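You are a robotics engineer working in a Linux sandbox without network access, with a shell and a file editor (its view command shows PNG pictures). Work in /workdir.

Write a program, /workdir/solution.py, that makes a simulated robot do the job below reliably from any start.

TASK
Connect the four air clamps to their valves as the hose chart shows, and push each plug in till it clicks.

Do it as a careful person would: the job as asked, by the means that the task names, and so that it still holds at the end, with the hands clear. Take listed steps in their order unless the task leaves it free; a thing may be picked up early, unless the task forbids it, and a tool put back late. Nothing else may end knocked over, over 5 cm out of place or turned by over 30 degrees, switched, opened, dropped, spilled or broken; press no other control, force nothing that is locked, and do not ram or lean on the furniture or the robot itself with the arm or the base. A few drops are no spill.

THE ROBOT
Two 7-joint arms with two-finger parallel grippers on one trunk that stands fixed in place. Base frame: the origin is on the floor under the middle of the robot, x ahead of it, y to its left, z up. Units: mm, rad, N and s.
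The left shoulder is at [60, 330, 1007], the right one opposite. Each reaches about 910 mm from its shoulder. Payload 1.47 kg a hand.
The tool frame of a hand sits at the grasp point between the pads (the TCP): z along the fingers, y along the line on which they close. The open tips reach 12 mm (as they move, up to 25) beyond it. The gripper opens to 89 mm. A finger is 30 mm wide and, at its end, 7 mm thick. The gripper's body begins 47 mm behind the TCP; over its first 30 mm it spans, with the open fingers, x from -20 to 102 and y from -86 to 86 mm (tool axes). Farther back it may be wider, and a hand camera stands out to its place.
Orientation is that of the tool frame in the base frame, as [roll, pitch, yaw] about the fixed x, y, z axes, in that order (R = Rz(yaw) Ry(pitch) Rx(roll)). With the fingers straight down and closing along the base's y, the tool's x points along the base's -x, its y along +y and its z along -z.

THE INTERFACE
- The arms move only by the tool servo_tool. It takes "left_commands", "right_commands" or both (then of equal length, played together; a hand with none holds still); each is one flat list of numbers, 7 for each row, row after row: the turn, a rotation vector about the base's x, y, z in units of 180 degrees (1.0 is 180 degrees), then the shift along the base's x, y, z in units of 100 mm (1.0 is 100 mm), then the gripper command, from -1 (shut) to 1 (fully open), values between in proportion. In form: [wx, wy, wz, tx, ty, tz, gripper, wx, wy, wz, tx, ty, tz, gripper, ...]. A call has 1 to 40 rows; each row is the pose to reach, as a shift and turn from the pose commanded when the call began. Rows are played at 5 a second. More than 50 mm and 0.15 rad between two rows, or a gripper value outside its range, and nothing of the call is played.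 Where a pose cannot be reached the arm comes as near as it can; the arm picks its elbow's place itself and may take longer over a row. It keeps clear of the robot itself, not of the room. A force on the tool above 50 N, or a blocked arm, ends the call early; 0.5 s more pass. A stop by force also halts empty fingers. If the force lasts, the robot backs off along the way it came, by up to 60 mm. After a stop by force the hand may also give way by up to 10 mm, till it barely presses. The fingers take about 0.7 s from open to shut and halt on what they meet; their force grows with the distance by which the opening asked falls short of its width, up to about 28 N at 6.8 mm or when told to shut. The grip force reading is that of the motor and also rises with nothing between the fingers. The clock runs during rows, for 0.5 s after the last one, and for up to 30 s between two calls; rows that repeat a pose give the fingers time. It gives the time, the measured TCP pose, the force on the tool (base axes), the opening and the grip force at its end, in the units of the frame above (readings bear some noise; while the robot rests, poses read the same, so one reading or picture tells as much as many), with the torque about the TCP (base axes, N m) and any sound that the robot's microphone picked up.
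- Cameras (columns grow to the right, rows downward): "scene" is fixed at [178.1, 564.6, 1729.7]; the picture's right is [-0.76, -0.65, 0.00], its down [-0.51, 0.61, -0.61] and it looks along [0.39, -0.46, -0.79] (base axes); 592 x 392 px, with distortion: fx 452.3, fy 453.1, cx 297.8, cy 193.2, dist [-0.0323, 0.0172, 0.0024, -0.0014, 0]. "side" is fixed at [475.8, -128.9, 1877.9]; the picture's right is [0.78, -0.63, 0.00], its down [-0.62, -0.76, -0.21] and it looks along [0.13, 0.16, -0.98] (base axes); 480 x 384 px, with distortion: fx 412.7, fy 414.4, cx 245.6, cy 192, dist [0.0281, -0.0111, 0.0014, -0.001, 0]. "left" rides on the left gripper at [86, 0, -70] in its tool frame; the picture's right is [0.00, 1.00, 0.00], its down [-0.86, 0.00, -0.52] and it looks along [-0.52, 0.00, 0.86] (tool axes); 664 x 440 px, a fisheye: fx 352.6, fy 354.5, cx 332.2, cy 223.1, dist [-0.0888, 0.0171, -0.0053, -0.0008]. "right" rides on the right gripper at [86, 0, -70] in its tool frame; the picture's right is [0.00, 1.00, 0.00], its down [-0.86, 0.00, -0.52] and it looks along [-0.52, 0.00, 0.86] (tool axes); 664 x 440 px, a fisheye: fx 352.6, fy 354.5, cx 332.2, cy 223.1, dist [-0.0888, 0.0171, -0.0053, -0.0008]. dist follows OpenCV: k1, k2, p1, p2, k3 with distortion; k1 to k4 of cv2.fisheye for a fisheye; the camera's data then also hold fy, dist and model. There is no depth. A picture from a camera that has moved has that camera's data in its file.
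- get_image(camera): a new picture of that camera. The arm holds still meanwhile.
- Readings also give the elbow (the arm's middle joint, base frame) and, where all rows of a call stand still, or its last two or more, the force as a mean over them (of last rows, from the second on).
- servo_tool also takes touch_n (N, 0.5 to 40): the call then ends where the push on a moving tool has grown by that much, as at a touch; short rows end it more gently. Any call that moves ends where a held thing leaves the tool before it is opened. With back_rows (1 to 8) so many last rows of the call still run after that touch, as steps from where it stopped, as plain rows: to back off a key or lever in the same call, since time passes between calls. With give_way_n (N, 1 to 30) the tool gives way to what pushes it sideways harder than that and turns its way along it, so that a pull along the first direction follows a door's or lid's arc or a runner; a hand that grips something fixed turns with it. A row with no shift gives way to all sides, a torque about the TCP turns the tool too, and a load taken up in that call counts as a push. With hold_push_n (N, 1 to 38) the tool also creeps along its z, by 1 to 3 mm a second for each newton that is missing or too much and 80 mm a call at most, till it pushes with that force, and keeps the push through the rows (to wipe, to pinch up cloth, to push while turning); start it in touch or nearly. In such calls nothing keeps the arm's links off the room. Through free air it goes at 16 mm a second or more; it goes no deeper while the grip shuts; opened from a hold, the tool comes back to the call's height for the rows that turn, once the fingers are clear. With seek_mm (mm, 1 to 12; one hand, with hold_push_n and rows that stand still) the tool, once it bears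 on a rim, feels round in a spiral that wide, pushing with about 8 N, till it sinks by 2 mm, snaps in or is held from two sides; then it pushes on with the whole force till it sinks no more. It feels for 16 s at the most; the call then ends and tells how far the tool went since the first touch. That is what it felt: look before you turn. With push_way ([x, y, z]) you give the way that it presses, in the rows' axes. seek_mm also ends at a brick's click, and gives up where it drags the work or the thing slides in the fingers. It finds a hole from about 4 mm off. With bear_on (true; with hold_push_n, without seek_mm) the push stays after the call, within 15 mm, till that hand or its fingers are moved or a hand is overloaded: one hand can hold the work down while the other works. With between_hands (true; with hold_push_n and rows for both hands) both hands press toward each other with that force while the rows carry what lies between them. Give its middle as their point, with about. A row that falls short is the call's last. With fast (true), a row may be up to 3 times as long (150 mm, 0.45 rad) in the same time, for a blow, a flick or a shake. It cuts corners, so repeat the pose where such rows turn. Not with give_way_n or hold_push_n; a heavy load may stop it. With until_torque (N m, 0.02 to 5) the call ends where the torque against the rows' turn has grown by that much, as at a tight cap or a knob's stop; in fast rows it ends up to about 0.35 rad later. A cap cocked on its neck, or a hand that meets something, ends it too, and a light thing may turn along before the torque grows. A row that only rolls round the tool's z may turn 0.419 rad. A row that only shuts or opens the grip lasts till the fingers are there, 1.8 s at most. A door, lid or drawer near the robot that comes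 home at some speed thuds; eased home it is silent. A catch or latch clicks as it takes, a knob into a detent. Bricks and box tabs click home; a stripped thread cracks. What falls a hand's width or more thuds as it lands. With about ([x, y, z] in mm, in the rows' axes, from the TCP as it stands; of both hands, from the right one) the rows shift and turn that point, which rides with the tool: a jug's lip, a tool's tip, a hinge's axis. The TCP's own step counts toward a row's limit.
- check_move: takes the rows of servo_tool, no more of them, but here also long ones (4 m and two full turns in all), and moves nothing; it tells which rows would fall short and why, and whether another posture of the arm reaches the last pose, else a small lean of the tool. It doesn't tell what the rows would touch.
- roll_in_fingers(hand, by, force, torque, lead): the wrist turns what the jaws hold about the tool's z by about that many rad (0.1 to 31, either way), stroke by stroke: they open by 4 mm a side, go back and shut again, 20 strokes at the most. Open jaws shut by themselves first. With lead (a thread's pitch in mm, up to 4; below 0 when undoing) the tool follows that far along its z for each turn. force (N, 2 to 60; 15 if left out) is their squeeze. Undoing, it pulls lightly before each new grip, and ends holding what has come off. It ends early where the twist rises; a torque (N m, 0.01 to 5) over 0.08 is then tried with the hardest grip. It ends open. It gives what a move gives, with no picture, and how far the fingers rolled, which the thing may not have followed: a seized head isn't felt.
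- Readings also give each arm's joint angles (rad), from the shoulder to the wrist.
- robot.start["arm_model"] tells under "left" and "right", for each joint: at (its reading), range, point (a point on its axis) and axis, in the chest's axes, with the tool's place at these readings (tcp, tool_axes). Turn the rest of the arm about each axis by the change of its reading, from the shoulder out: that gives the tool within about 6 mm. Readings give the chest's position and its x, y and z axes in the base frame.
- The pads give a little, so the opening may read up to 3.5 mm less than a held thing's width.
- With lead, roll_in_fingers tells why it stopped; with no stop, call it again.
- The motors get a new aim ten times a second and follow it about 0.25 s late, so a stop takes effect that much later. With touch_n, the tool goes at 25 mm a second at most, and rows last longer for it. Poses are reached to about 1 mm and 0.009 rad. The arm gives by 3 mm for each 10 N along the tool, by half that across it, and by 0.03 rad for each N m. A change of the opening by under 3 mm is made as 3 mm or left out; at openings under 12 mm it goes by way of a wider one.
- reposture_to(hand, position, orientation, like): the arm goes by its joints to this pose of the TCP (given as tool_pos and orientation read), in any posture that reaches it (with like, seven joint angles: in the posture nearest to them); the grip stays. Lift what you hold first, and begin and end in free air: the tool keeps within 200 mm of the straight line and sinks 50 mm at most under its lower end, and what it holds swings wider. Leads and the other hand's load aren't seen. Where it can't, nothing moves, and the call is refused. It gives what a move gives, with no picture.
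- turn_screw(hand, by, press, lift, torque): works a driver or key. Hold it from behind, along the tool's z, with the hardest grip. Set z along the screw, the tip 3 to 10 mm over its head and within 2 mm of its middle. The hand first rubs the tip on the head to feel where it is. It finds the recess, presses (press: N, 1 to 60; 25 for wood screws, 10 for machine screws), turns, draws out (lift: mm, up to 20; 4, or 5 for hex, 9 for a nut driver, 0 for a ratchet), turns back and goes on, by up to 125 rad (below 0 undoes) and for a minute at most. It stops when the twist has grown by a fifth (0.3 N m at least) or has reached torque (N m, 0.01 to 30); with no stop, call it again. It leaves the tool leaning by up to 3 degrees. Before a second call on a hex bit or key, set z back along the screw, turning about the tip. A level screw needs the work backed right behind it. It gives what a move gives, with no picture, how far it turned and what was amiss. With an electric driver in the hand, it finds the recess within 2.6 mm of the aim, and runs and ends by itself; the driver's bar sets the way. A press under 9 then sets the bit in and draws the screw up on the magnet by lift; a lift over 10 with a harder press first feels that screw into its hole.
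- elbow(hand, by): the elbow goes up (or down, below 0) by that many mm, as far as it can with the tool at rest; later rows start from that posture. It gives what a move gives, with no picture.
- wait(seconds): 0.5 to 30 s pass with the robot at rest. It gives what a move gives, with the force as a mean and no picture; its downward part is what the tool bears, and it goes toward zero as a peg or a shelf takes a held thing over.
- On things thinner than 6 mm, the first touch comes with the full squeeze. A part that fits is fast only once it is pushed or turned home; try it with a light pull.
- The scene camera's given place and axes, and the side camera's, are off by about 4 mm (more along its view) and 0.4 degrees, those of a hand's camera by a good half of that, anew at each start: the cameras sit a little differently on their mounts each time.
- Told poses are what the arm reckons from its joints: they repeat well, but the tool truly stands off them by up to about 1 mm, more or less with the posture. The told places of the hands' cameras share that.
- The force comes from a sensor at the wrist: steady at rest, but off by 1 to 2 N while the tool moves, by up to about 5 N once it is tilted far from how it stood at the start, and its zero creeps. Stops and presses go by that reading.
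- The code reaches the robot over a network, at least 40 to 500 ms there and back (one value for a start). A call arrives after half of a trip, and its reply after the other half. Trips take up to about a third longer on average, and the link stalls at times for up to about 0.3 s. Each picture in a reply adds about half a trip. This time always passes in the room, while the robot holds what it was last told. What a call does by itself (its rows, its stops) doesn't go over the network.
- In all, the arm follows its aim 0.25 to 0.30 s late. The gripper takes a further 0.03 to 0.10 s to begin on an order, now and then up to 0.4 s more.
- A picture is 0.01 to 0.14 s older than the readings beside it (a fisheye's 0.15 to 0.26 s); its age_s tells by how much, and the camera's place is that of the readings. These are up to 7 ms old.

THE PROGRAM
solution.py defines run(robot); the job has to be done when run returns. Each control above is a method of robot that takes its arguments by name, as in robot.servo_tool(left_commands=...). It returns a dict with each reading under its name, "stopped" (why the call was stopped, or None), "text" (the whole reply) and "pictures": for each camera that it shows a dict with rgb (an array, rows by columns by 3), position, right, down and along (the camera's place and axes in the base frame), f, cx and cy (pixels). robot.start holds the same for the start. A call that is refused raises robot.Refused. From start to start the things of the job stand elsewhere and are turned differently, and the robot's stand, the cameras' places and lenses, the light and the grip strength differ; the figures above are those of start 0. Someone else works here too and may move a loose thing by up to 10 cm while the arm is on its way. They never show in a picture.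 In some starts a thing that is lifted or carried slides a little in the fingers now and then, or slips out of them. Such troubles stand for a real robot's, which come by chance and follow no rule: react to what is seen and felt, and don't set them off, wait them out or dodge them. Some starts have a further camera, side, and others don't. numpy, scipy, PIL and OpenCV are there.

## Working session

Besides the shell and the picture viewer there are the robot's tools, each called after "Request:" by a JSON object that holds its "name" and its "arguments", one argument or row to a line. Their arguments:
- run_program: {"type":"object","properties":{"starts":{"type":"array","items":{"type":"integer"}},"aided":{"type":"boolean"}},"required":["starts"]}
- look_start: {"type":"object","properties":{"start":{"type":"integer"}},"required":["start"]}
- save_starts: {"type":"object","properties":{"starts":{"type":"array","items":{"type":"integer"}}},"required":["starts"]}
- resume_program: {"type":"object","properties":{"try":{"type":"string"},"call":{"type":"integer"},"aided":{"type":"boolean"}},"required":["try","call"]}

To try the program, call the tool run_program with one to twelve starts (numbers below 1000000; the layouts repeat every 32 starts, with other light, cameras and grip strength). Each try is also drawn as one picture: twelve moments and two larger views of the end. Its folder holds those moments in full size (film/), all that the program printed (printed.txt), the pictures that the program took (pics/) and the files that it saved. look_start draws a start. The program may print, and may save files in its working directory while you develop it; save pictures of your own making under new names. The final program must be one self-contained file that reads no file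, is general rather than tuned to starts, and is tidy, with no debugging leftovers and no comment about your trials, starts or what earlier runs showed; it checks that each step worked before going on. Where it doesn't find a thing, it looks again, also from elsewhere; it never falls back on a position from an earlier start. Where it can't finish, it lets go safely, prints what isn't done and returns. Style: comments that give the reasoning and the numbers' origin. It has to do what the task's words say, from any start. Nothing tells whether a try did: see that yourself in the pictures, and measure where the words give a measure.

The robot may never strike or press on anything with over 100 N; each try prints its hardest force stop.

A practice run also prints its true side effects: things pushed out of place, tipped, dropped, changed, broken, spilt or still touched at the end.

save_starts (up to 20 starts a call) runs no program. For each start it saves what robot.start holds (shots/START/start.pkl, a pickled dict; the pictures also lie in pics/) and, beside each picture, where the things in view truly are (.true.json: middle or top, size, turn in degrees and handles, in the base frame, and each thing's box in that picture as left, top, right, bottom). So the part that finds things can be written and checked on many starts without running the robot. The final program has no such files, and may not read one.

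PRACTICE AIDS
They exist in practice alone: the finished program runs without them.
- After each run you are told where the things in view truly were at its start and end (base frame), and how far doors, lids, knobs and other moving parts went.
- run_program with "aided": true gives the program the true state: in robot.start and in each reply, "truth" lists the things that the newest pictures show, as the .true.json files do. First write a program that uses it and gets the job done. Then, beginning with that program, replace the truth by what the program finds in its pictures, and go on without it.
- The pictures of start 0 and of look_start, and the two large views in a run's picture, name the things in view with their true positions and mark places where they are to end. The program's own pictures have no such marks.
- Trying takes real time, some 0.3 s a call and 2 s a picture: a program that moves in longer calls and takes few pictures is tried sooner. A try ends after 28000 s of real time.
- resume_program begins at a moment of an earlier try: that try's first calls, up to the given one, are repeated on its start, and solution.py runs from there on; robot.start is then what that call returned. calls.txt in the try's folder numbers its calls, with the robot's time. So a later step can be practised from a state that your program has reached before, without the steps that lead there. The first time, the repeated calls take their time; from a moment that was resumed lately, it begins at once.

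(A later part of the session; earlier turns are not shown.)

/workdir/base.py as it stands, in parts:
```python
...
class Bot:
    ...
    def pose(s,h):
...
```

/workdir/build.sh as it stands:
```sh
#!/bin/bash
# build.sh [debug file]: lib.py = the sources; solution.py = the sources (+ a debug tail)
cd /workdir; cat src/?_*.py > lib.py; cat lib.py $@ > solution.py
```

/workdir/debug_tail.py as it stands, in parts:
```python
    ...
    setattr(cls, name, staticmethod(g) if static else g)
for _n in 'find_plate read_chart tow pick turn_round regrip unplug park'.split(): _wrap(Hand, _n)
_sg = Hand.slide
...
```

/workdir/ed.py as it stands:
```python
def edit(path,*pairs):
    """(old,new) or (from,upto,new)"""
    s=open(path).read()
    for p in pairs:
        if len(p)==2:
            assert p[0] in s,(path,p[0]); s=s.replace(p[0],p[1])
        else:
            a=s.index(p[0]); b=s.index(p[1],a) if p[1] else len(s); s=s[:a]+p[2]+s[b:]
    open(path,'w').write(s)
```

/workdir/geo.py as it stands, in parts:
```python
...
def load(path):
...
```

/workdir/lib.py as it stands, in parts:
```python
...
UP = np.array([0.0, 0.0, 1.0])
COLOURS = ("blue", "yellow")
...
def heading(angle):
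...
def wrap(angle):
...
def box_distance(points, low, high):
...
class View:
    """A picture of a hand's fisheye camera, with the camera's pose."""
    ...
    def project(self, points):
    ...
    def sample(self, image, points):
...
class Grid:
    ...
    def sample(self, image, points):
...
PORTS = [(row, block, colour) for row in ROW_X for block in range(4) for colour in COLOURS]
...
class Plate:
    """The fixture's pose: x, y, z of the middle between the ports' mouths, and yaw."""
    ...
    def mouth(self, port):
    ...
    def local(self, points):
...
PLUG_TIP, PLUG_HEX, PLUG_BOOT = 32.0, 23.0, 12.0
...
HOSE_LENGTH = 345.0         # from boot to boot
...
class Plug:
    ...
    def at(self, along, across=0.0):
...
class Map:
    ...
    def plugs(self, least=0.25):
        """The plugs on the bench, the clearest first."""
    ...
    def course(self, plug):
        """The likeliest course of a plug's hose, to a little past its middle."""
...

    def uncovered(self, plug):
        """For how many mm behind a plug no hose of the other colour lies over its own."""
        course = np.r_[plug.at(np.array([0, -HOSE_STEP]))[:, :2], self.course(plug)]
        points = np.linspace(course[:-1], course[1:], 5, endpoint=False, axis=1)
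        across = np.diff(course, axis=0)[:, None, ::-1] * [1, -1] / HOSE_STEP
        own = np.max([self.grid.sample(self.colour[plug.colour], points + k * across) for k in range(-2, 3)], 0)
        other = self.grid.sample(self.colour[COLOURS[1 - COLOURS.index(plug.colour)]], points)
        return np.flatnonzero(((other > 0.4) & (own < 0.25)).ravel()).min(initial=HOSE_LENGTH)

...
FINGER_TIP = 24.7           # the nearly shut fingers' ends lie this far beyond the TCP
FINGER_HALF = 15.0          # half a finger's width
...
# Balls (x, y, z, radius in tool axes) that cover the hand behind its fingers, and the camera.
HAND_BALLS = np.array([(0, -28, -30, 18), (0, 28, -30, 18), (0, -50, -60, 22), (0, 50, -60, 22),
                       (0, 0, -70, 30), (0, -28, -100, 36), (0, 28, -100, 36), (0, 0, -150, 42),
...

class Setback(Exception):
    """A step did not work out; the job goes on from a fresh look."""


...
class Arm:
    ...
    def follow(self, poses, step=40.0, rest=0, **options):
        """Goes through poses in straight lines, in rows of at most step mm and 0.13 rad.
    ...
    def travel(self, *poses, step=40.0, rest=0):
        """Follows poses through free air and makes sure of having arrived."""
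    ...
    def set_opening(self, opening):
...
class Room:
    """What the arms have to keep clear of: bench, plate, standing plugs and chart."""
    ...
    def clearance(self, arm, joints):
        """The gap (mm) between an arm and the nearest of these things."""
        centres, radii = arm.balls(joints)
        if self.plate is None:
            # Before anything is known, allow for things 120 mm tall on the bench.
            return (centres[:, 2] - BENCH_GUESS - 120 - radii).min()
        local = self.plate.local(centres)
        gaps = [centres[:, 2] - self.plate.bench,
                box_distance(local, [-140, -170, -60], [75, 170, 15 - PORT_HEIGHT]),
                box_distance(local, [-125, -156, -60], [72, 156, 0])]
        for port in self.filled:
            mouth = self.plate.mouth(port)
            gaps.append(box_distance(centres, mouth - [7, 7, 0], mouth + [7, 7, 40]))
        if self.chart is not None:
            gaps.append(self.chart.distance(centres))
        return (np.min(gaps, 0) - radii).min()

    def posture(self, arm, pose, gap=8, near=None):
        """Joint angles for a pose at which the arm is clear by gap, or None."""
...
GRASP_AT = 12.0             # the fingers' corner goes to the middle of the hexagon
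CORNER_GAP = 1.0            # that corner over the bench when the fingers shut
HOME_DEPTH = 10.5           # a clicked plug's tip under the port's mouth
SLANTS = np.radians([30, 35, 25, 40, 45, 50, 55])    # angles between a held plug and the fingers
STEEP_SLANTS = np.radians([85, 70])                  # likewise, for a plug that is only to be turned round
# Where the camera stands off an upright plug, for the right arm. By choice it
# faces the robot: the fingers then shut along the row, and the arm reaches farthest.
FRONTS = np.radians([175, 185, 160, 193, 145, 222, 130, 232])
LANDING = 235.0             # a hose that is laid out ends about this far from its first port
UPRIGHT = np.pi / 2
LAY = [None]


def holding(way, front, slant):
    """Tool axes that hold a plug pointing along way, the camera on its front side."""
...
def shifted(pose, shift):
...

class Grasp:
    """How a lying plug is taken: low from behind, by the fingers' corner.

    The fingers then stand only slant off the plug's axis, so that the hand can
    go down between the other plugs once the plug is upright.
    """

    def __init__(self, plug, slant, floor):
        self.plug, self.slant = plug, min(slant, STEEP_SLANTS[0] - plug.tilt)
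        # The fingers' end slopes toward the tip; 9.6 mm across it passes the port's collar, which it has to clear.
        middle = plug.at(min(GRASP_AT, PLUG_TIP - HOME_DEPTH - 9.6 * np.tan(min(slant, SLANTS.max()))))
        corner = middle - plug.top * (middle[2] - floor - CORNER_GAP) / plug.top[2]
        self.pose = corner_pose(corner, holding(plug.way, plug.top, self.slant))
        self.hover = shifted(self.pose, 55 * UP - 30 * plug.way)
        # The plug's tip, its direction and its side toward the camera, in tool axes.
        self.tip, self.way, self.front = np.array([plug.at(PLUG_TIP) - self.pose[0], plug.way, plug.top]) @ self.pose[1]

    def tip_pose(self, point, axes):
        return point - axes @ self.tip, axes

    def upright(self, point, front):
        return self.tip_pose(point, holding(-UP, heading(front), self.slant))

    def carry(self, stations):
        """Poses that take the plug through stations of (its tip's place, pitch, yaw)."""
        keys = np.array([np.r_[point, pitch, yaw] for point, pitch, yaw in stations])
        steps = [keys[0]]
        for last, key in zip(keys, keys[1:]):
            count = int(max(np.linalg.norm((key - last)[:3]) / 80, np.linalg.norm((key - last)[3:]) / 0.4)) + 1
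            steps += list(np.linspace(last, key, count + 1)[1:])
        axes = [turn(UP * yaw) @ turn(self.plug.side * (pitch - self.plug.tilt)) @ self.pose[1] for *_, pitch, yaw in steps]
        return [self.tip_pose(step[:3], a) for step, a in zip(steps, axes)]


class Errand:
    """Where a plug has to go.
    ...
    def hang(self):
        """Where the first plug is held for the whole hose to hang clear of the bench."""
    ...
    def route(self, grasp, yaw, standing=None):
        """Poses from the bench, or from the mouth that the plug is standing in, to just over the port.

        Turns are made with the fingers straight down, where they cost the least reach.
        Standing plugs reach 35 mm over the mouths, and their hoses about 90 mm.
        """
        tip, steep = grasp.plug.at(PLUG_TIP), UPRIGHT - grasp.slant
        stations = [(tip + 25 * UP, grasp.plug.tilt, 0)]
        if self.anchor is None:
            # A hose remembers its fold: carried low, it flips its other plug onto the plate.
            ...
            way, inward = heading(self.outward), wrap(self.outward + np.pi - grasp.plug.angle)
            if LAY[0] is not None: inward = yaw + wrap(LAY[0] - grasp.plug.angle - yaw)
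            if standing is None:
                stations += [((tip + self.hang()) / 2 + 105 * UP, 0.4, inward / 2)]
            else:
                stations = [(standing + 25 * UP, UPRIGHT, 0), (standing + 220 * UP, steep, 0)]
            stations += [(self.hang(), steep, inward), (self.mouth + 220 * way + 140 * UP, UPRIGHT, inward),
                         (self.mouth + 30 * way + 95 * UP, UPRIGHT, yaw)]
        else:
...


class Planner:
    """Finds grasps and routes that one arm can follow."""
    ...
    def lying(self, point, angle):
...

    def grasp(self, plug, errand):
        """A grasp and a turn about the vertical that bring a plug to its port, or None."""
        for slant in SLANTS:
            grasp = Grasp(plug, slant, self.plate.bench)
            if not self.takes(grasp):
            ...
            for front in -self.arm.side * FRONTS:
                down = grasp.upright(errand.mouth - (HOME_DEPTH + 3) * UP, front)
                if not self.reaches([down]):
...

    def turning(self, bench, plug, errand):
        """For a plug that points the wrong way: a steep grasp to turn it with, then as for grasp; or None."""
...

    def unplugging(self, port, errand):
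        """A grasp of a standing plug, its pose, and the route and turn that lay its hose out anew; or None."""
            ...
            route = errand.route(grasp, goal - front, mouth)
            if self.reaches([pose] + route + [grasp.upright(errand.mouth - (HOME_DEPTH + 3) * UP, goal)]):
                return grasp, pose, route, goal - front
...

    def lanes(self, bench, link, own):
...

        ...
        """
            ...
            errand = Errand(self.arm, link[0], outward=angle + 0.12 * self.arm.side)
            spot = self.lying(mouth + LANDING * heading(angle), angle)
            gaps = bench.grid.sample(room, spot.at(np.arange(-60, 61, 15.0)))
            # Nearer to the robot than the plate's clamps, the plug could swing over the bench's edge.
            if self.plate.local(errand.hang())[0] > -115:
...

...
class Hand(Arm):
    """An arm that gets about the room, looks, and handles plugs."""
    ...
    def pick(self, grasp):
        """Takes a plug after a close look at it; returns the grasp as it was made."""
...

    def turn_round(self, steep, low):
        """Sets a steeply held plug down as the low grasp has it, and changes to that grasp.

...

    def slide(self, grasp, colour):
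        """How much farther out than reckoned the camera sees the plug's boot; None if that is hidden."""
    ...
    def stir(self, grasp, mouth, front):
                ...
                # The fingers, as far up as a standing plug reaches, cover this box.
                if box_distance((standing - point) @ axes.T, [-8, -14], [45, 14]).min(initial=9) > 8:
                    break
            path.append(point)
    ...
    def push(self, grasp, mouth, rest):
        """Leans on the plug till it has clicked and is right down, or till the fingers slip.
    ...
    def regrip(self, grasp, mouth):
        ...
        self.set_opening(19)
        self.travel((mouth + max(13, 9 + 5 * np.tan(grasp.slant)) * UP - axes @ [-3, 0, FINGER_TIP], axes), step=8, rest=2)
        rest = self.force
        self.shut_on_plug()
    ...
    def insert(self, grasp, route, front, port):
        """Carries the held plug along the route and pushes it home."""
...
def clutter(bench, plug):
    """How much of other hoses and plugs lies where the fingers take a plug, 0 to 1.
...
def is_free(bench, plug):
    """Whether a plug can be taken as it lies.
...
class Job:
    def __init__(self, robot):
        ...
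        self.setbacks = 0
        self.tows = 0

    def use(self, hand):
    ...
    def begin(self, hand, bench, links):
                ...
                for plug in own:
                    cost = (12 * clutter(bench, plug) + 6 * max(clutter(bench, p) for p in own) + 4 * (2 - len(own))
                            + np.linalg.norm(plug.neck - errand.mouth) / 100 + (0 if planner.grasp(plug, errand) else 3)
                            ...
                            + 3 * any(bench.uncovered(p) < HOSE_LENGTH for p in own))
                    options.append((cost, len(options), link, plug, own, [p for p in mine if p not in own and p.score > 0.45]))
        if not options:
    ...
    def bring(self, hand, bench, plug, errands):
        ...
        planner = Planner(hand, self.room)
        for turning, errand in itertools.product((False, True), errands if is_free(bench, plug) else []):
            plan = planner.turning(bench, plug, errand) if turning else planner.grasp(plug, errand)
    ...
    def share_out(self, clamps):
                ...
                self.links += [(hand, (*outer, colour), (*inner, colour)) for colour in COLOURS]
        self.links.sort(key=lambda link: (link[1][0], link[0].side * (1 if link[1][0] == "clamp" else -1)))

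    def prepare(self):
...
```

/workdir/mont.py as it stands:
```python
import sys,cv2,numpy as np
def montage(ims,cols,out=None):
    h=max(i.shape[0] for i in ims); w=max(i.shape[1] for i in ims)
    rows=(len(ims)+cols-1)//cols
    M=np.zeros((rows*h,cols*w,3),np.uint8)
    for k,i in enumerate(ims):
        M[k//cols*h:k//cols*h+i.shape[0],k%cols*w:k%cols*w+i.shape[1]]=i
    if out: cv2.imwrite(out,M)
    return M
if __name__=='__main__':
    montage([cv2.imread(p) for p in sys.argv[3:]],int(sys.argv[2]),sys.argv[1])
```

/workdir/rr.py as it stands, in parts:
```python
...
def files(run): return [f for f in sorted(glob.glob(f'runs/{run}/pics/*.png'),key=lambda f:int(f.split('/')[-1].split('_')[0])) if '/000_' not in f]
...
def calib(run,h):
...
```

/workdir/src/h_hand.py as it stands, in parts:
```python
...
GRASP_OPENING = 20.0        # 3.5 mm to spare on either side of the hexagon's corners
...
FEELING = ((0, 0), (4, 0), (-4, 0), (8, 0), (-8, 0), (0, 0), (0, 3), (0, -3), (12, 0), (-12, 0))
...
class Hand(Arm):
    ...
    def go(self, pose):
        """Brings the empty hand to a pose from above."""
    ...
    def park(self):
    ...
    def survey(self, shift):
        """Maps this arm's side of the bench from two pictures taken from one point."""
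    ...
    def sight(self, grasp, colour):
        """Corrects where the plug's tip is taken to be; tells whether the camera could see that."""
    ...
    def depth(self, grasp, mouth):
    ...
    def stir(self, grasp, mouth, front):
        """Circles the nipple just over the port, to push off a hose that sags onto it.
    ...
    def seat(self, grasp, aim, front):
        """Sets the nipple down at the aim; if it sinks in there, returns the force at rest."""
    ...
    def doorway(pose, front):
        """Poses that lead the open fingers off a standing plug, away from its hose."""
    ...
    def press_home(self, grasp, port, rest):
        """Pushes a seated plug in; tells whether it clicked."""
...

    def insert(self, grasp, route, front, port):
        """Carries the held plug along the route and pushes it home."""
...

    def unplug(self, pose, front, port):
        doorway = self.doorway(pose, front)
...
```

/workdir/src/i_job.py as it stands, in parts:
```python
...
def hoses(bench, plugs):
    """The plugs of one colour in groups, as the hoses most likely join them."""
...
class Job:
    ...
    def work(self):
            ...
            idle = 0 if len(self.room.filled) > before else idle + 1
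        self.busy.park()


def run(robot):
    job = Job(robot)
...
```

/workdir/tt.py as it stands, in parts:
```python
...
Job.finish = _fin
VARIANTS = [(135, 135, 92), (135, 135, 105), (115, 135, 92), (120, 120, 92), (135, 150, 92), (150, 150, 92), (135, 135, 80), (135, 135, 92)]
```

Request:
{"name": "resume_program", "arguments": {
  "try": "018_start1",
  "call": 621
}}

```text
start 1: the program ran to its end; ended at 1475 s after 367 calls; force stops 0; side effects: none; picture: runs/022_start1/film.png
truly, at the start (base frame, mm): blue hose middle [573.0, 264.0, 743.0]; blue hose plug middle [569.0, 157.0, 746.0], turned 78.0 degrees; blue hose plug middle [532.0, 165.0, 746.0], turned 78.0 degrees; yellow hose middle [608.0, -430.0, 743.0]; yellow hose plug middle [610.0, -323.0, 746.0], turned 99.0 degrees; yellow hose plug middle [572.0, -329.0, 746.0], turned 99.0 degrees; blue hose middle [730.0, -320.0, 746.0]; blue hose plug middle [806.0, -245.0, 746.0], turned 47.0 degrees; blue hose plug middle [768.0, -242.0, 746.0], turned 160.0 degrees; yellow hose middle [696.0, 273.0, 743.0]; yellow hose plug middle [699.0, 166.0, 746.0], turned 81.0 degrees; yellow hose plug middle [661.0, 172.0, 746.0], turned 81.0 degrees; blue hose middle [761.0, 257.0, 743.0]; blue hose plug middle [770.0, 150.0, 746.0], turned 85.0 degrees; blue hose plug middle [732.0, 153.0, 746.0], turned 84.0 degrees; yellow hose middle [745.0, -435.0, 743.0]
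truly, at the end (base frame, mm): blue hose middle [776.0, 113.0, 779.0]; blue hose plug middle [711.0, 68.0, 806.0], turned 167.0 degrees; blue hose plug middle [748.0, 256.0, 746.0], turned 16.0 degrees; yellow hose middle [704.0, -136.0, 826.0]; yellow hose plug middle [624.0, -208.0, 807.0], turned -19.0 degrees; yellow hose plug middle [711.0, -48.0, 807.0], turned 52.0 degrees; blue hose middle [700.0, -114.0, 822.0]; blue hose plug middle [712.0, -12.0, 806.0], turned 174.0 degrees; blue hose plug middle [625.0, -172.0, 806.0], turned -5.0 degrees; yellow hose middle [709.0, -21.0, 826.0]; yellow hose plug middle [711.0, -128.0, 807.0], turned -103.0 degrees; yellow hose plug middle [625.0, 32.0, 806.0], turned -145.0 degrees; blue hose middle [708.0, 10.0, 821.0]; blue hose plug middle [712.0, -92.0, 806.0], turned -86.0 degrees; blue hose plug middle [625.0, 68.0, 806.0], turned -169.0 degrees; yellow hose middle [740.0, -435.0, 743.0]
end t=1475 real=615 calls=367
```

```bash
cd /workdir && grep -E "LAND|PRINT" runs/022_start1/log.txt | cut -c1-200
```

```text
1010.1 #88 LAND lay 135 goal 135 out 92: r 160 da -16 curl 16 b(752,222,108|0.66) False
1073.6 #126 LAND lay 135 goal 135 out 105: r 190 da -19 curl 10 b(724,257,115|0.67) False
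1138.2 #164 LAND lay 115 goal 135 out 92: r 185 da -12 curl 17 b(745,250,109|0.70) False
1201.5 #202 LAND lay 120 goal 120 out 92: r 168 da -16 curl 14 b(753,230,106|0.69) False
1266.1 #240 LAND lay 135 goal 150 out 92: r 192 da -13 curl 15 b(748,257,107|0.66) False
1333.5 #280 LAND lay 150 goal 150 out 92: r 203 da -12 curl 13 b(747,268,105|0.65) False
1397.2 #317 LAND lay 135 goal 135 out 80: r 183 da -4 curl 26 b(756,245,106|0.73) False
1461.1 #355 LAND lay 135 goal 135 out 92: r 183 da -14 curl 14 b(750,247,106|0.67) False
1474.9 #367 PRINT end t=1475 real=615 calls=367
```

```bash
cd /workdir && python3 - <<'EOF'
from ed import edit
edit('tt.py',("VARIANTS = [",None,"VARIANTS = [(272, 230, 92), (272, 215, 92), (300, 230, 92), (260, 215, 80), (260, 230, 80), (240, 200, 80), (330, 200, 92), (272, 185, 92)]\n"))
EOF
./build.sh debug_tail.py res.py tt.py
```

```text
(no output)
```

Request:
{"name": "resume_program", "arguments": {
  "try": "018_start1",
  "call": 621
}}

```text
start 1: the program ran to its end; ended at 1019 s after 103 calls; force stops 0; side effects: none; picture: runs/023_start1/film.png
truly, at the start (base frame, mm): blue hose middle [573.0, 264.0, 743.0]; blue hose plug middle [569.0, 157.0, 746.0], turned 78.0 degrees; blue hose plug middle [532.0, 165.0, 746.0], turned 78.0 degrees; yellow hose middle [608.0, -430.0, 743.0]; yellow hose plug middle [610.0, -323.0, 746.0], turned 99.0 degrees; yellow hose plug middle [572.0, -329.0, 746.0], turned 99.0 degrees; blue hose middle [730.0, -320.0, 746.0]; blue hose plug middle [806.0, -245.0, 746.0], turned 47.0 degrees; blue hose plug middle [768.0, -242.0, 746.0], turned 160.0 degrees; yellow hose middle [696.0, 273.0, 743.0]; yellow hose plug middle [699.0, 166.0, 746.0], turned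 81.0 degrees; yellow hose plug middle [661.0, 172.0, 746.0], turned 81.0 degrees; blue hose middle [761.0, 257.0, 743.0]; blue hose plug middle [770.0, 150.0, 746.0], turned 85.0 degrees; blue hose plug middle [732.0, 153.0, 746.0], turned 84.0 degrees; yellow hose middle [745.0, -435.0, 743.0]
truly, at the end (base frame, mm): blue hose middle [762.0, 135.0, 779.0]; blue hose plug middle [711.0, 67.0, 807.0], turned -174.0 degrees; blue hose plug middle [707.0, 274.0, 746.0], turned 28.0 degrees; yellow hose middle [704.0, -136.0, 826.0]; yellow hose plug middle [624.0, -208.0, 807.0], turned -19.0 degrees; yellow hose plug middle [711.0, -48.0, 807.0], turned 52.0 degrees; blue hose middle [700.0, -114.0, 822.0]; blue hose plug middle [712.0, -12.0, 806.0], turned 174.0 degrees; blue hose plug middle [625.0, -172.0, 806.0], turned -5.0 degrees; yellow hose middle [708.0, -21.0, 825.0]; yellow hose plug middle [711.0, -128.0, 807.0], turned -103.0 degrees; yellow hose plug middle [625.0, 32.0, 806.0], turned -145.0 degrees; blue hose middle [709.0, 11.0, 822.0]; blue hose plug middle [712.0, -92.0, 806.0], turned -86.0 degrees; blue hose plug middle [625.0, 68.0, 806.0], turned -168.0 degrees; yellow hose middle [740.0, -435.0, 743.0]
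end t=1018 real=192 calls=103
```

```bash
cd /workdir && grep -E "LAND|PRINT" runs/023_start1/log.txt | cut -c1-200; python3 -c "
import cv2,glob
from mont import montage
f=sorted(glob.glob('runs/023_start1/m_*.jpg'))[1:]+sorted(glob.glob('runs/022_start1/m_*.jpg'))[2:4]
ims=[cv2.imread(x) for x in f]; ims=[cv2.resize(i[150:600,250:],None,fx=.55,fy=.55) for i in ims]
montage(ims,5,'v/a.png')"
```

```text
 897.2 #7 LAND no plan 272 230.0 92
 897.2 #7 LAND no plan 272 215.0 92
 897.2 #7 LAND no plan 300 230.0 92
 897.2 #7 LAND no plan 260 215.0 80
 897.2 #7 LAND no plan 260 230.0 80
 897.2 #7 LAND no plan 240 200.0 80
 897.2 #7 LAND no plan 330 200.0 92
1004.7 #91 LAND lay 272 goal 185 out 92: r 198 da -2 curl 26 b(712,265,118|0.65) False
1018.5 #103 PRINT end t=1018 real=192 calls=103
```

View /workdir/v/a.png

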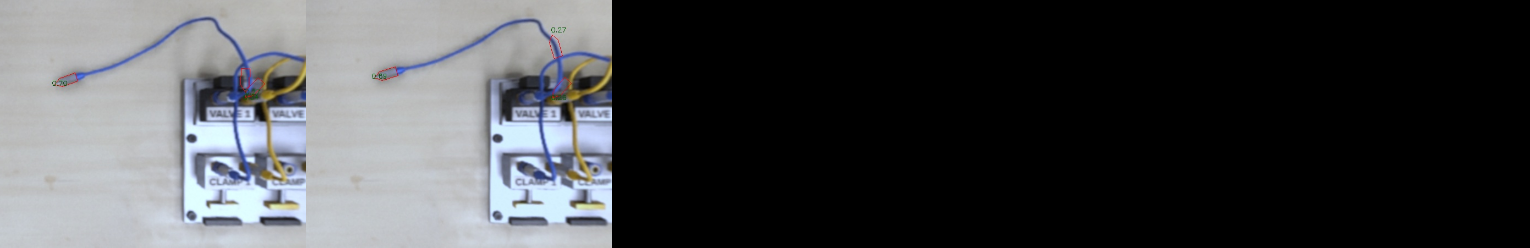

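```bash
cd /workdir && python3 -c "
import json
T=json.load(open('shots/1/pics/000_scene.true.json')); T=T['things'] if isinstance(T,dict) else T
for t in T:
    if 'hose' not in t['name']: print({k:v for k,v in t.items() if k!='box'})
" | cut -c1-200 | head -30; ls shots/1/pics; ls runs/018_start1/film | head -20
```

```text
000_left.json
000_left.png
000_left.true.json
000_right.json
000_right.png
000_right.true.json
000_scene.json
000_scene.png
000_scene.true.json
000_side.json
000_side.png
000_side.true.json
00_0s.png
01_36s.png
02_84s.png
03_128s.png
04_189s.png
05_301s.png
06_413s.png
07_635s.png
08_745s.png
09_885s.png
10_1092s.png
11_1272s.png
```

```bash
cd /workdir && python3 -c "
import json
T=json.load(open('shots/1/pics/000_scene.true.json')); T=T['things'] if isinstance(T,dict) else T
print(set(t['name'] for t in T)); print(T[0])
"; python3 - <<'EOF'
import sys; sys.path.insert(0,'/workdir')
from rr import *
import cv2
run='018_start1'
plate,m=calib(run,'left')
fs=[f for f in files(run) if 'left' in f][:4]
ims=[]
for f in (fs[0],fs[1],fs[2]):
    v=View(load(f),m); im=cv2.imread(f if f.endswith('png') else f.replace('json','png')); K=3
    im=cv2.resize(im,None,fx=K,fy=K,interpolation=cv2.INTER_CUBIC)
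    c=None
    for z,col in ((-14,(0,0,255)),):
        P=plate.centre+np.array([[-85,120-32,z],[-85,152,z],[-30,152,z],[-30,88,z]])@plate.axes.T
        uv=(v.project(P)+.5)*K-.5; cv2.polylines(im,[np.int32(uv)],True,col,1); c=uv.mean(0).astype(int)
    im=np.pad(im,((300,300),(300,300),(0,0))); ims.append(im[c[1]+70:c[1]+530,c[0]+70:c[0]+530])
cv2.imwrite('v/a.png',np.hstack(ims))
EOF
```

```text
{'yellow hose', 'blue hose', 'blue hose plug', 'yellow hose plug'}
{'name': 'blue hose', 'centre': [573.0, 264.0, 743.0], 'corners': [[573.0, 176.0, 746.0], [603.0, 331.0, 742.0], [572.0, 339.0, 742.0], [536.0, 184.0, 746.0]], 'top_z': 746.0, 'box': [222, 300, 279, 357]}
```

View /workdir/v/a.png

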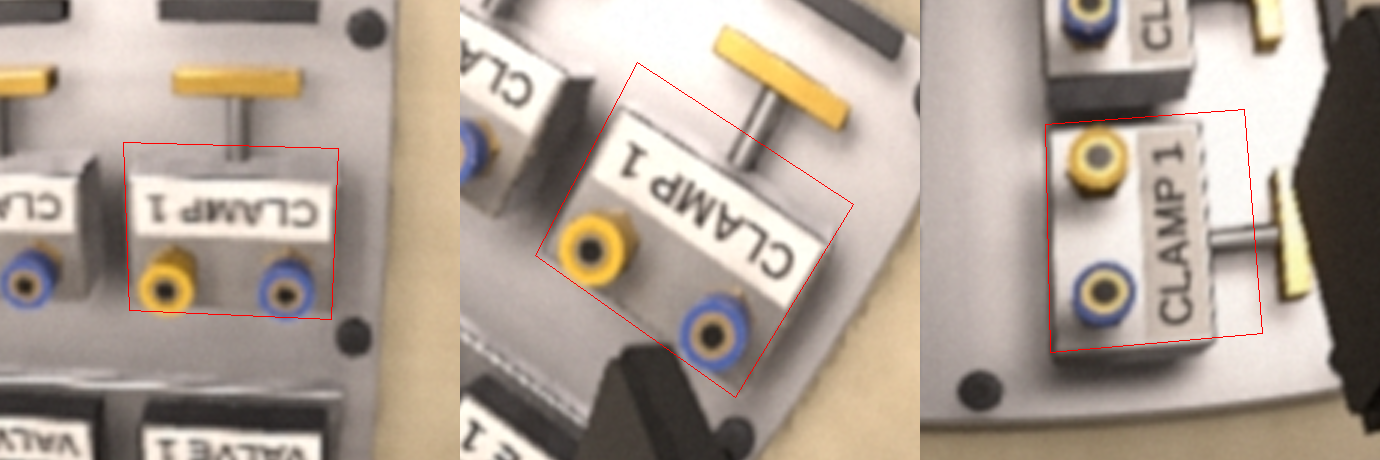

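```bash
cd /workdir && python3 - <<'EOF'
from ed import edit
edit('src/g_plan.py',
("\n            if LAY[0] is not None: inward = yaw + wrap(LAY[0] - grasp.plug.angle - yaw)",""),
("LAY = [None]\n",""),
("STEEP_SLANTS = np.radians([85, 70])                  # likewise, for a plug that is only to be turned round\n",
 "CROSSWISE = np.radians(84)  # the greatest slant at which the hand clears the clamps' collars at a valve\n"),
("LANDING = 235.0             # a hose that is laid out ends about this far from its first port\n",
 "# A hose that is laid out ends about this far (mm) from its first port, curled this much (rad) toward the robot.\nLANDING, CURL = 200.0, 0.55\n"),
("class Grasp:","    def carry(",'''class Grasp:
    """How a lying plug is taken.

    By choice low from behind, by the fingers' corner: the fingers then stand only slant off the
    plug's axis, and the hand goes down between the other plugs once the plug is upright.
    Where the arm cannot get behind a plug, it is taken crosswise from above. The hand
    then lies level at the port, so the camera has to be on the hose's side.
    """

    def __init__(self, plug, slant, floor):
        self.plug, self.crosswise = plug, slant == CROSSWISE
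        self.slant = slant if self.crosswise else min(slant, CROSSWISE - plug.tilt)
        axes = self.axes(plug.way, plug.top)
        # The fingers have to stay over the port's collar, which their sloping end passes 9.6 mm from the corner.
        corner = plug.at(min(PLUG_TIP - HOME_DEPTH - 9.6 * np.tan(slant), GRASP_AT) if slant < CROSSWISE
                         else PLUG_TIP - HOME_DEPTH - 2)
        lowest = corner[2] + min(0, 2 * FINGER_HALF * axes[2, 0])
        corner = corner - plug.top * (lowest - floor - CORNER_GAP) / plug.top[2]
        self.pose = corner - axes @ [-FINGER_HALF, 0, FINGER_TIP], axes
        self.hover = shifted(self.pose, 55 * UP - (0 if self.crosswise else 30) * plug.way)
        # The plug's tip, its direction and the side that lay uppermost, in tool axes.
        self.tip, self.way, self.front = np.array([plug.at(PLUG_TIP) - self.pose[0], plug.way, plug.top]) @ axes

    def axes(self, way, front):
        return holding(way, front, self.slant) * ([-1, -1, 1] if self.crosswise else 1)

    def tip_pose(self, point, axes):
        return point - axes @ self.tip, axes

    def upright(self, point, front):
        return self.tip_pose(point, self.axes(-UP, heading(front)))

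'''),
("            stations += [(self.hang(), steep, inward),","            stations += [(self.hang() + 40 * grasp.crosswise * UP, steep, inward),"),
("    def grasp(self, plug, errand):","        for slant in SLANTS:",'''    def grasp(self, plug, errand, slants=(*SLANTS, CROSSWISE)):
        """A grasp and a turn about the vertical that bring a plug to its port, or None."""
'''),
("        for slant in SLANTS:\n            grasp = Grasp(plug","        for slant in slants:\n            grasp = Grasp(plug"),
("down = grasp.upright(errand.mouth - (HOME_DEPTH + 3) * UP, front)","down = grasp.upright(errand.mouth - HOME_DEPTH * UP, front)"),
("errand.mouth - (HOME_DEPTH + 3) * UP, goal","errand.mouth - HOME_DEPTH * UP, goal"),
("    def turning(","    def unplugging(",""),
("""            spot = self.lying(mouth + LANDING * heading(angle), angle)
            gaps = bench.grid.sample(room, spot.at(np.arange(-60, 61, 15.0)))
""","""            spot = self.lying(mouth + LANDING * heading(angle), angle + CURL * self.arm.side)
            gaps = bench.grid.sample(room, np.r_[spot.at(np.arange(-60, 46, 15.0)),
                                                 spot.neck + np.outer([30, 60, 90], heading(angle))])
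"""))
edit('src/h_hand.py',("    def turn_round(","    def slide(",""),
("""        self.travel((mouth + max(13, 9 + 5 * np.tan(grasp.slant)) * UP - axes @ [-3, 0, FINGER_TIP], axes), step=8, rest=2)
""","""        # This point of the fingers goes this high over the mouth, which leaves them 5 mm to push.
        point, height = (([-FINGER_HALF, 0, FINGER_TIP - 12], 8) if grasp.crosswise
                         else ([-3, 0, FINGER_TIP], max(13, 9 + 5 * np.tan(grasp.slant))))
        self.travel((mouth + height * UP - axes @ point, axes), step=8, rest=2)
"""),
("""                if box_distance((standing - point) @ axes.T, [-8, -14], [45, 14]).min(initial=9) > 8:
""","""                if (box_distance((standing - point) @ axes.T, [-8, -14], [45, 14]).min(initial=9) > 8
                        and self.room.posture(self, grasp.upright(point, front), 2, self.joints) is not None):
"""))
edit('src/f_room.py',("""                box_distance(local, [-125, -156, -60], [72, 156, 0])]
""","""                box_distance(local, [-125, -156, -60], [72, 156, -12]),
                box_distance(np.c_[np.abs(local[:, 0]), local[:, 1:]], [35, -146, -60], [52, 146, 0])]
"""))
edit('src/e_arm.py',("HAND_BALLS = np.array(","\n\nclass Setback",'''HAND_BALLS = np.array([(0, -28, -30, 18), (0, 28, -30, 18), (0, -50, -60, 20), (0, 50, -60, 20), (0, 0, -60, 20),
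                       (8, 0, -85, 30), (0, -28, -105, 35), (0, 28, -105, 35), (0, 0, -150, 42),
                       (0, 0, -200, 44), (0, 0, -250, 50), (94, 0, -83, 22), (62, 0, -115, 14)], float)
'''))
edit('src/c_bench.py',("    def uncovered(",'''    def fold(self, plug):
        """To which side of a plug its hose is folded: 1 for its left, -1 for its right."""
        strides = np.diff(self.course(plug), axis=0)
        return -np.sign(wrap(np.diff(np.arctan2(strides[:, 1], strides[:, 0]))).sum())

    def uncovered('''))
edit('src/i_job.py',
("        for turning, errand in itertools.product(","                self.tows = 0\n                return True",'''        for slants, errand in itertools.product((SLANTS, [CROSSWISE]), errands if is_free(bench, plug) else []):
            plan = planner.grasp(plug, errand, slants)
            if plan:
                grasp = hand.pick(plan[0])
                yaw = plan[1] + wrap(plug.angle - grasp.plug.angle)
                hand.insert(grasp, errand.route(grasp, yaw), grasp.plug.angle + yaw, errand.port)
'''),
("""                    cost = (12 * clutter(bench, plug)""","""                    options.append((cost, len(options), link""","""                    plan = planner.grasp(plug, errand)
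                    # A hose that bends outward from its port stays as it is laid; the other way it springs about.
                    cost = (12 * clutter(bench, plug) + 6 * max(clutter(bench, p) for p in own) + 4 * (2 - len(own))
                            + np.linalg.norm(plug.neck - errand.mouth) / 100 + (1.5 * plan[0].crosswise if plan else 5)
                            + 4 * outermost + 8 * (not is_free(bench, plug)) + 2 * hand.side * bench.fold(plug)
                            + 3 * any(bench.uncovered(p) < HOSE_LENGTH for p in own))
"""),
("""        self.links.sort(key=lambda link: (link[1][0], link[0].side * (1 if link[1][0] == "clamp" else -1)))
""","""        # The arm that is farther from the plate begins: it needs the most room for its hand.
        nearer = np.sign(self.room.plate.centre[1])
        self.links.sort(key=lambda link: (link[1][0], nearer * link[0].side * (1 if link[1][0] == "clamp" else -1)))
"""))
EOF
sed -i 's/pick turn_round regrip/pick regrip/' debug_tail.py
cat > t20.py <<'EOF'
from lib import *
import lib,pickle,time
class R: start=pickle.load(open('shots/1/start.pkl','rb'))
room=Room(); h=Hand(R,'left',room)
for py in (-120,-70,-20,30,80,120):
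  h.plate=room.plate=Plate([668.5,py,794,0]); room.bench=741; pl=Planner(h,room)
  for a,b,filled in (('clamp','valve',[]),('valve','clamp',[p for p in PORTS if (p[0]=='clamp')==(p[1] in (0,3))])):
   for c in COLOURS:
    link=((a,0,c),(b,2 if b=='valve' else 1,c)); room.filled=set(filled)|{link[0]}; s=''
    for ang in (60,70,80,90,100,110):
        an=np.radians(ang); spot=pl.lying(h.plate.mouth(link[0])+190*heading(an),an+CURL)
        p=pl.grasp(spot,Errand(h,link[1],link[0]))
        s+=' %d:%s'%(ang,'%2.0f/%3.0f'%(np.degrees(p[0].slant),np.degrees(spot.angle+p[1])%360) if p else '  --  ')
    print('%4d'%py,a[0],c[0],s)
EOF
./build.sh debug_tail.py res.py; time python3 t20.py
```

```text
-120 c b  60:84/185 70:84/185 80:84/185 90:84/185 100:84/185 110:40/200
-120 c y  60:84/185 70:84/185 80:84/185 90:84/185 100:84/185 110:84/185
-120 v b  60:  --   70:  --   80:  --   90:84/185 100:84/185 110:84/185
-120 v y  60:  --   70:  --   80:  --   90:84/185 100:84/185 110:84/185
 -70 c b  60:84/185 70:84/185 80:84/185 90:40/185 100:40/200 110:35/200
 -70 c y  60:84/185 70:84/185 80:84/185 90:84/185 100:40/200 110:40/200
 -70 v b  60:  --   70:  --   80:84/185 90:84/185 100:84/185 110:84/185
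 -70 v y  60:  --   70:  --   80:84/185 90:84/185 100:84/185 110:84/185
 -20 c b  60:84/185 70:40/185 80:40/185 90:35/185 100:35/200 110:30/200
 -20 c y  60:84/185 70:84/185 80:84/185 90:40/185 100:35/200 110:35/200
 -20 v b  60:  --   70:  --   80:84/185 90:84/185 100:84/185 110:55/200
 -20 v y  60:  --   70:  --   80:84/185 90:84/185 100:84/185 110:84/185
  30 c b  60:35/185 70:35/185 80:35/185 90:30/185 100:30/200 110:30/200
  30 c y  60:40/185 70:40/185 80:40/185 90:35/185 100:35/200 110:30/200
  30 v b  60:  --   70:  --   80:84/200 90:84/200 100:84/200 110:55/200
  30 v y  60:  --   70:  --   80:84/185 90:84/185 100:84/185 110:55/200
  80 c b  60:30/185 70:30/185 80:30/185 90:30/185 100:30/200 110:30/200
  80 c y  60:35/185 70:30/185 80:30/185 90:30/185 100:30/200 110:30/200
  80 v b  60:  --   70:  --   80:84/200 90:84/200 100:84/200 110:55/200
  80 v y  60:  --   70:  --   80:84/200 90:84/200 100:84/200 110:55/200
 120 c b  60:30/185 70:30/185 80:30/185 90:30/185 100:30/200 110:30/200
 120 c y  60:35/185 70:30/185 80:30/185 90:30/185 100:30/200 110:30/200
 120 v b  60:  --   70:  --   80:84/200 90:84/200 100:84/200 110:55/200
 120 v y  60:  --   70:  --   80:84/200 90:84/200 100:84/200 110:55/200
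real	0m3.878s
user	0m3.975s
sys	0m0.060s
```

Request:
{"name": "resume_program", "arguments": {
  "try": "018_start1",
  "call": 621,
  "aided": true
}}

```text
start 1: the program ran to its end; ended at 948 s after 42 calls; force stops 0; side effects: none; picture: runs/024_start1/film.png
truly, at the start (base frame, mm): blue hose middle [573.0, 264.0, 743.0]; blue hose plug middle [569.0, 157.0, 746.0], turned 78.0 degrees; blue hose plug middle [532.0, 165.0, 746.0], turned 78.0 degrees; yellow hose middle [608.0, -430.0, 743.0]; yellow hose plug middle [610.0, -323.0, 746.0], turned 99.0 degrees; yellow hose plug middle [572.0, -329.0, 746.0], turned 99.0 degrees; blue hose middle [730.0, -320.0, 746.0]; blue hose plug middle [806.0, -245.0, 746.0], turned 47.0 degrees; blue hose plug middle [768.0, -242.0, 746.0], turned 160.0 degrees; yellow hose middle [696.0, 273.0, 743.0]; yellow hose plug middle [699.0, 166.0, 746.0], turned 81.0 degrees; yellow hose plug middle [661.0, 172.0, 746.0], turned 81.0 degrees; blue hose middle [761.0, 257.0, 743.0]; blue hose plug middle [770.0, 150.0, 746.0], turned 85.0 degrees; blue hose plug middle [732.0, 153.0, 746.0], turned 84.0 degrees; yellow hose middle [745.0, -435.0, 743.0]
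truly, at the end (base frame, mm): blue hose middle [699.0, 1.0, 884.0]; blue hose plug middle [712.0, 67.0, 806.0], turned -174.0 degrees; blue hose plug middle [625.0, -12.0, 806.0], turned 101.0 degrees; yellow hose middle [704.0, -136.0, 826.0]; yellow hose plug middle [624.0, -208.0, 807.0], turned -19.0 degrees; yellow hose plug middle [711.0, -48.0, 807.0], turned 52.0 degrees; blue hose middle [700.0, -114.0, 822.0]; blue hose plug middle [712.0, -12.0, 806.0], turned 174.0 degrees; blue hose plug middle [625.0, -172.0, 806.0], turned -5.0 degrees; yellow hose middle [709.0, -21.0, 826.0]; yellow hose plug middle [711.0, -128.0, 807.0], turned -103.0 degrees; yellow hose plug middle [625.0, 32.0, 806.0], turned -145.0 degrees; blue hose middle [710.0, 13.0, 826.0]; blue hose plug middle [712.0, -92.0, 806.0], turned -86.0 degrees; blue hose plug middle [625.0, 68.0, 806.0], turned -168.0 degrees; yellow hose middle [740.0, -435.0, 743.0]
end t=948 real=51 calls=42
```

```bash
cd /workdir && cut -c1-150 runs/024_start1/log.txt | tail -n +10 | head -70;  python3 -c "
import cv2,glob
from mont import montage
f=sorted(glob.glob('runs/024_start1/pics/*.png'))[2:]
ims=[cv2.imread(x)[60:420,172:492].copy() for x in f]
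montage(ims,5,'v/a.png')"
```

```text
 899.8 #8     repos 0 [687.5 245.3 954.6] F [ 0.3 -0.1  0.7] w 88.8 q [ 0.4  0.7 -0.3  1.1  0.1  1.4 -1. ]   
 901.2 #9     servo 4 [689.1 245.8 835.4] F [0.1 0.  1.4] w 88.8 q [ 0.3  0.8 -0.3  1.3  0.1  1.1 -1. ]   
 902.3 #11 plugs (b(714,259,119|0.68))
 903.5 #12     servo 2 [723.8 277.3 834.2] F [-0.3 -0.5  0.9] w 88.8 q [ 0.3  0.9 -0.3  1.1  0.1  1.2 -1. ]   
 904.6 #14 plugs (b(714,259,120|0.88))
 904.6 #14 < inspect  = b(714,259,119|0.69)
 906.3 #15     servo 4 [713.8 260.4 781. ] F [ 0.  -0.6  1. ] w 19.6 q [ 0.3  0.9 -0.2  1.2  0.1  1.1 -1. ]   
 909.5 #16     servo 12 [713.1 260.6 767.2] F [-0.4 -0.6  1.7] w 19.6 q [ 0.3  0.9 -0.2  1.2  0.1  1.1 -1. ] stopped in row 12 (left hand): the force 
 910.4 #17     servo 1 [713.1 260.9 768. ] F [ 0.2 -0.5  0.8] w 19.6 q [ 0.3  0.9 -0.2  1.2  0.1  1.1 -1. ]   
 911.6 #18     servo 2 [714.  261.5 770.3] F [-1.1  0.3  5.3] w 12.0 q [ 0.3  0.9 -0.2  1.2  0.1  1.1 -1. ]   
 911.6 #18 < pick  = G[b(714,259,119|0.69) 84]
 911.6 #18 errand C2b front 185 slant 84
 918.6 #19     servo 32 [603.4 -15.2 845. ] F [-0.4  0.8  0.9] w 12.0 q [ 1.9  1.8 -1.4  2.1  0.  -0.1  1.8]   
 919.8 #21 < sight = -3.7/-23.7
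 926.0 #22     servo 27 [603.2 -14.5 822.4] F [-0.6  0.8  0.7] w 11.6 q [ 1.9  1.8 -1.3  2.1  0.1 -0.1  1.8]   
 926.9 #23     servo 1 [604.4 -14.3 826. ] F [-0.7  0.   1.1] w 11.6 q [ 1.9  1.8 -1.3  2.1  0.1 -0.1  1.8]   
 928.1 #24     servo 3 [603.7 -14.1 823.7] F [-0.5  1.4  1.4] w 11.6 q [ 1.9  1.8 -1.3  2.1  0.1 -0.1  1.8]   
 929.0 #25     servo 1 [603.6 -14.  821.6] F [-0.3  1.1  1.5] w 11.6 q [ 1.9  1.8 -1.3  2.1  0.1 -0.1  1.8]   
 929.8 #26     servo 1 [603.5 -14.  821.5] F [-1.2  1.2  3.9] w 11.6 q [ 1.9  1.8 -1.3  2.1  0.1 -0.1  1.8]   
 930.8 #27     servo 2 [602.4 -14.1 819.9] F [-1.3  0.   6.1] w 11.6 q [ 1.9  1.8 -1.3  2.1  0.1 -0.1  1.8]   
 931.9 #28     servo 2 [602.3 -14.3 819.4] F [0.6 0.  9. ] w 11.6 q [ 1.9  1.8 -1.3  2.1  0.1 -0.1  1.8]   
 932.9 #29     servo 2 [602.1 -14.2 818.2] F [ 1.6 -0.7 11.2] w 11.6 q [ 1.9  1.9 -1.3  2.1  0.1 -0.1  1.8]   
 933.9 #30     servo 2 [602.1 -14.1 817.7] F [ 3.  -0.9 14.3] w 11.6 q [ 1.9  1.9 -1.3  2.1  0.1 -0.1  1.8]   
 933.9 #30 < seat  = [-0.5  1.4  1.4]
 935.0 #31     servo 2 [601.9 -14.4 816.9] F [ 3.9 -1.8 18.6] w 11.6 q [ 1.9  1.9 -1.3  2.1  0.1 -0.1  1.8]   
 936.0 #32     servo 2 [601.5 -14.1 816.2] F [ 3.1 -1.1 20.6] w 11.6 q [ 1.9  1.9 -1.3  2.1  0.1 -0.1  1.8]   
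 937.0 #33     servo 2 [601.5 -14.3 811.8] F [ 3.6 -1.4 18.6] w 11.6 q [ 1.9  1.9 -1.3  2.1  0.1 -0.1  1.8]  snap 
 938.1 #34     servo 2 [601.2 -14.3 811.5] F [ 3.2 -1.2 20.7] w 11.6 q [ 1.9  1.9 -1.3  2.1  0.1 -0.1  1.8]   
 939.1 #35     servo 2 [601.1 -14.3 811.4] F [ 0.9 -0.9 23.9] w 11.6 q [ 1.9  1.9 -1.3  2.1  0.1 -0.1  1.8]   
 941.3 #36     servo 8 [601.5 -14.5 811.9] F [-8.3  3.5  3.7] w 11.6 q [ 1.9  1.8 -1.3  2.1  0.1 -0.1  1.8]   
 942.1 #37     servo 1 [601.6 -14.6 812. ] F [-7.6  3.4  1.3] w 11.6 q [ 1.9  1.8 -1.3  2.1  0.1 -0.1  1.8]   
 943.0 #38     servo 1 [601.6 -14.5 811.9] F [-4.2  2.1  0.8] w 11.6 q [ 1.9  1.8 -1.3  2.1  0.1 -0.1  1.8]   
 943.0 #38 < press_home  = True
 944.6 #39     servo 2 [601.6 -14.5 811.9] F [-0.3  1.   1.1] w 22.4 q [ 1.9  1.8 -1.3  2.1  0.1 -0.1  1.8]   
 946.5 #40     servo 6 [552.9 -19.1 903.3] F [-0.3  0.6  0.9] w 22.4 q [ 2.1  1.6 -1.4  2.3  0.1 -0.1  1.6]   
 947.6 #42 truez [806.0]
 947.6 #42 < bring l . b(715,259,120|0.69) (EC2b) = True
 947.6 #42 PRINT end t=948 real=51 calls=42
```

View /workdir/v/a.png

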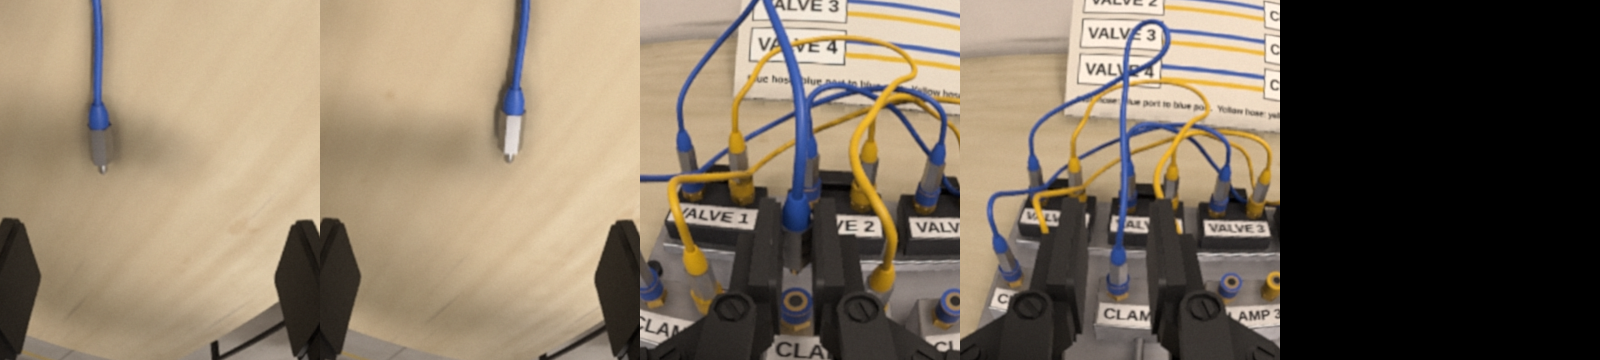

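```bash
cd /workdir && python3 - <<'EOF'
from ed import edit
edit('src/i_job.py',("        self.busy.park()\n\n\ndef run",None,'''
    def leave(self):
        """Takes both hands clear and tells what is not done."""
        for hand in self.hands.values():
            try:
                hand.set_opening(max(hand.opening, GRASP_OPENING))
                if hand is self.busy:
                    hand.park()
            except Setback as setback:
                print("not parked:", setback)
        for row, block, colour in PORTS:
            if (row, block, colour) not in self.room.filled:
                print(f"not done: no plug in the {colour} port of {row} {block + 1}")


def run(robot):
    job = Job(robot)
    try:
        job.work()
    except Setback as setback:
        print("giving up:", setback)
    job.leave()
'''))
edit('src/h_hand.py',("    def insert(self, grasp, route, front, port):","    def unplug(",'''    def plug_in(self, grasp, front, port):
        """Feels for the port under the held plug and pushes the plug home."""
        mouth = self.plate.mouth(port)
        pushes, fresh = 0, True
        for ahead, aside in FEELING:
            if self.width < 8:
                raise Setback("the plug slipped out of the fingers")
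            if fresh:
                self.sight(grasp, port[2])
                self.stir(grasp, mouth, front)
            rest = self.seat(grasp, mouth + ahead * heading(front) + aside * heading(front + np.pi / 2), front)
            fresh = rest is not None
            if fresh and self.press_home(grasp, port, rest):
                return
            self.travel((self.pos + (self.depth(grasp, mouth) + (20 if fresh else 7)) * UP, self.axes), step=6)
            pushes += fresh
            if pushes == 3:
                break
        raise Setback("the plug did not go in")

    def insert(self, grasp, route, front, port):
        """Carries the held plug along the route, pushes it home and lets go."""
        try:
            self.travel(*route, step=30)
            self.plug_in(grasp, front, port)
        except Setback:
            # Rather than dropped where it is, the plug is taken back the way it came.
            if self.width > 8:
                nearest = np.argmin([np.linalg.norm(pos - self.pos) for pos, _ in route])
                self.follow(route[nearest::-1], 30)
            raise
        self.room.filled.add(port)
        self.set_opening(22)
        self.travel(*self.doorway((self.pos, self.axes), front), step=20)

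'''))
EOF
grep -n "def leave" -B6 src/i_job.py | head -12; ./build.sh debug_tail.py; python3 -c "import solution"; cat > t21.py <<'EOF'
from rr import *
import re
n=0;bad=0
for run in ('018_start1','018_start6','018_start8','018_start10','018_start19'):
    calls=[int(l.split()[1][1:]) for l in open(f'runs/{run}/log.txt') if '> begin' in l][:5]
    for c in calls:
        b=survey(run,c); P=b.plugs()
        for col in COLOURS:
            for g in hoses(b,[p for p in P if p.colour==col][:5]):
                if len(g)==2:
                    for p,q in (g,g[::-1]):
                        s=np.sign((q.neck-p.neck)@p.side); n+=1
                        if s!=b.fold(p):
                            bad+=1; st=np.diff(b.course(p),axis=0)
                            print(run,c,col,p.neck[:2].round(),'par %.2f'%(p.way@q.way),'turn %.1f'%wrap(np.diff(np.arctan2(st[:,1],st[:,0]))).sum())
print(n,bad)
EOF
python3 t21.py
```

```text
203-            except Setback as setback:
204-                print("trying again:", setback)
205-                self.setbacks += 1
206-                self.busy.set_opening(GRASP_OPENING)
207-            idle = 0 if len(self.room.filled) > before else idle + 1
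208-
209:    def leave(self):
018_start8 251 yellow [668. 301.] par 0.89 turn 3.3
018_start19 47 blue [ 775. -167.] par 1.00 turn -4.1
018_start19 47 blue [ 813. -166.] par 1.00 turn 1.1
018_start19 235 blue [ 775. -167.] par 1.00 turn -4.2
018_start19 235 blue [ 813. -165.] par 1.00 turn 1.1
018_start19 363 yellow [849. 247.] par 1.00 turn 3.0
138 6
```

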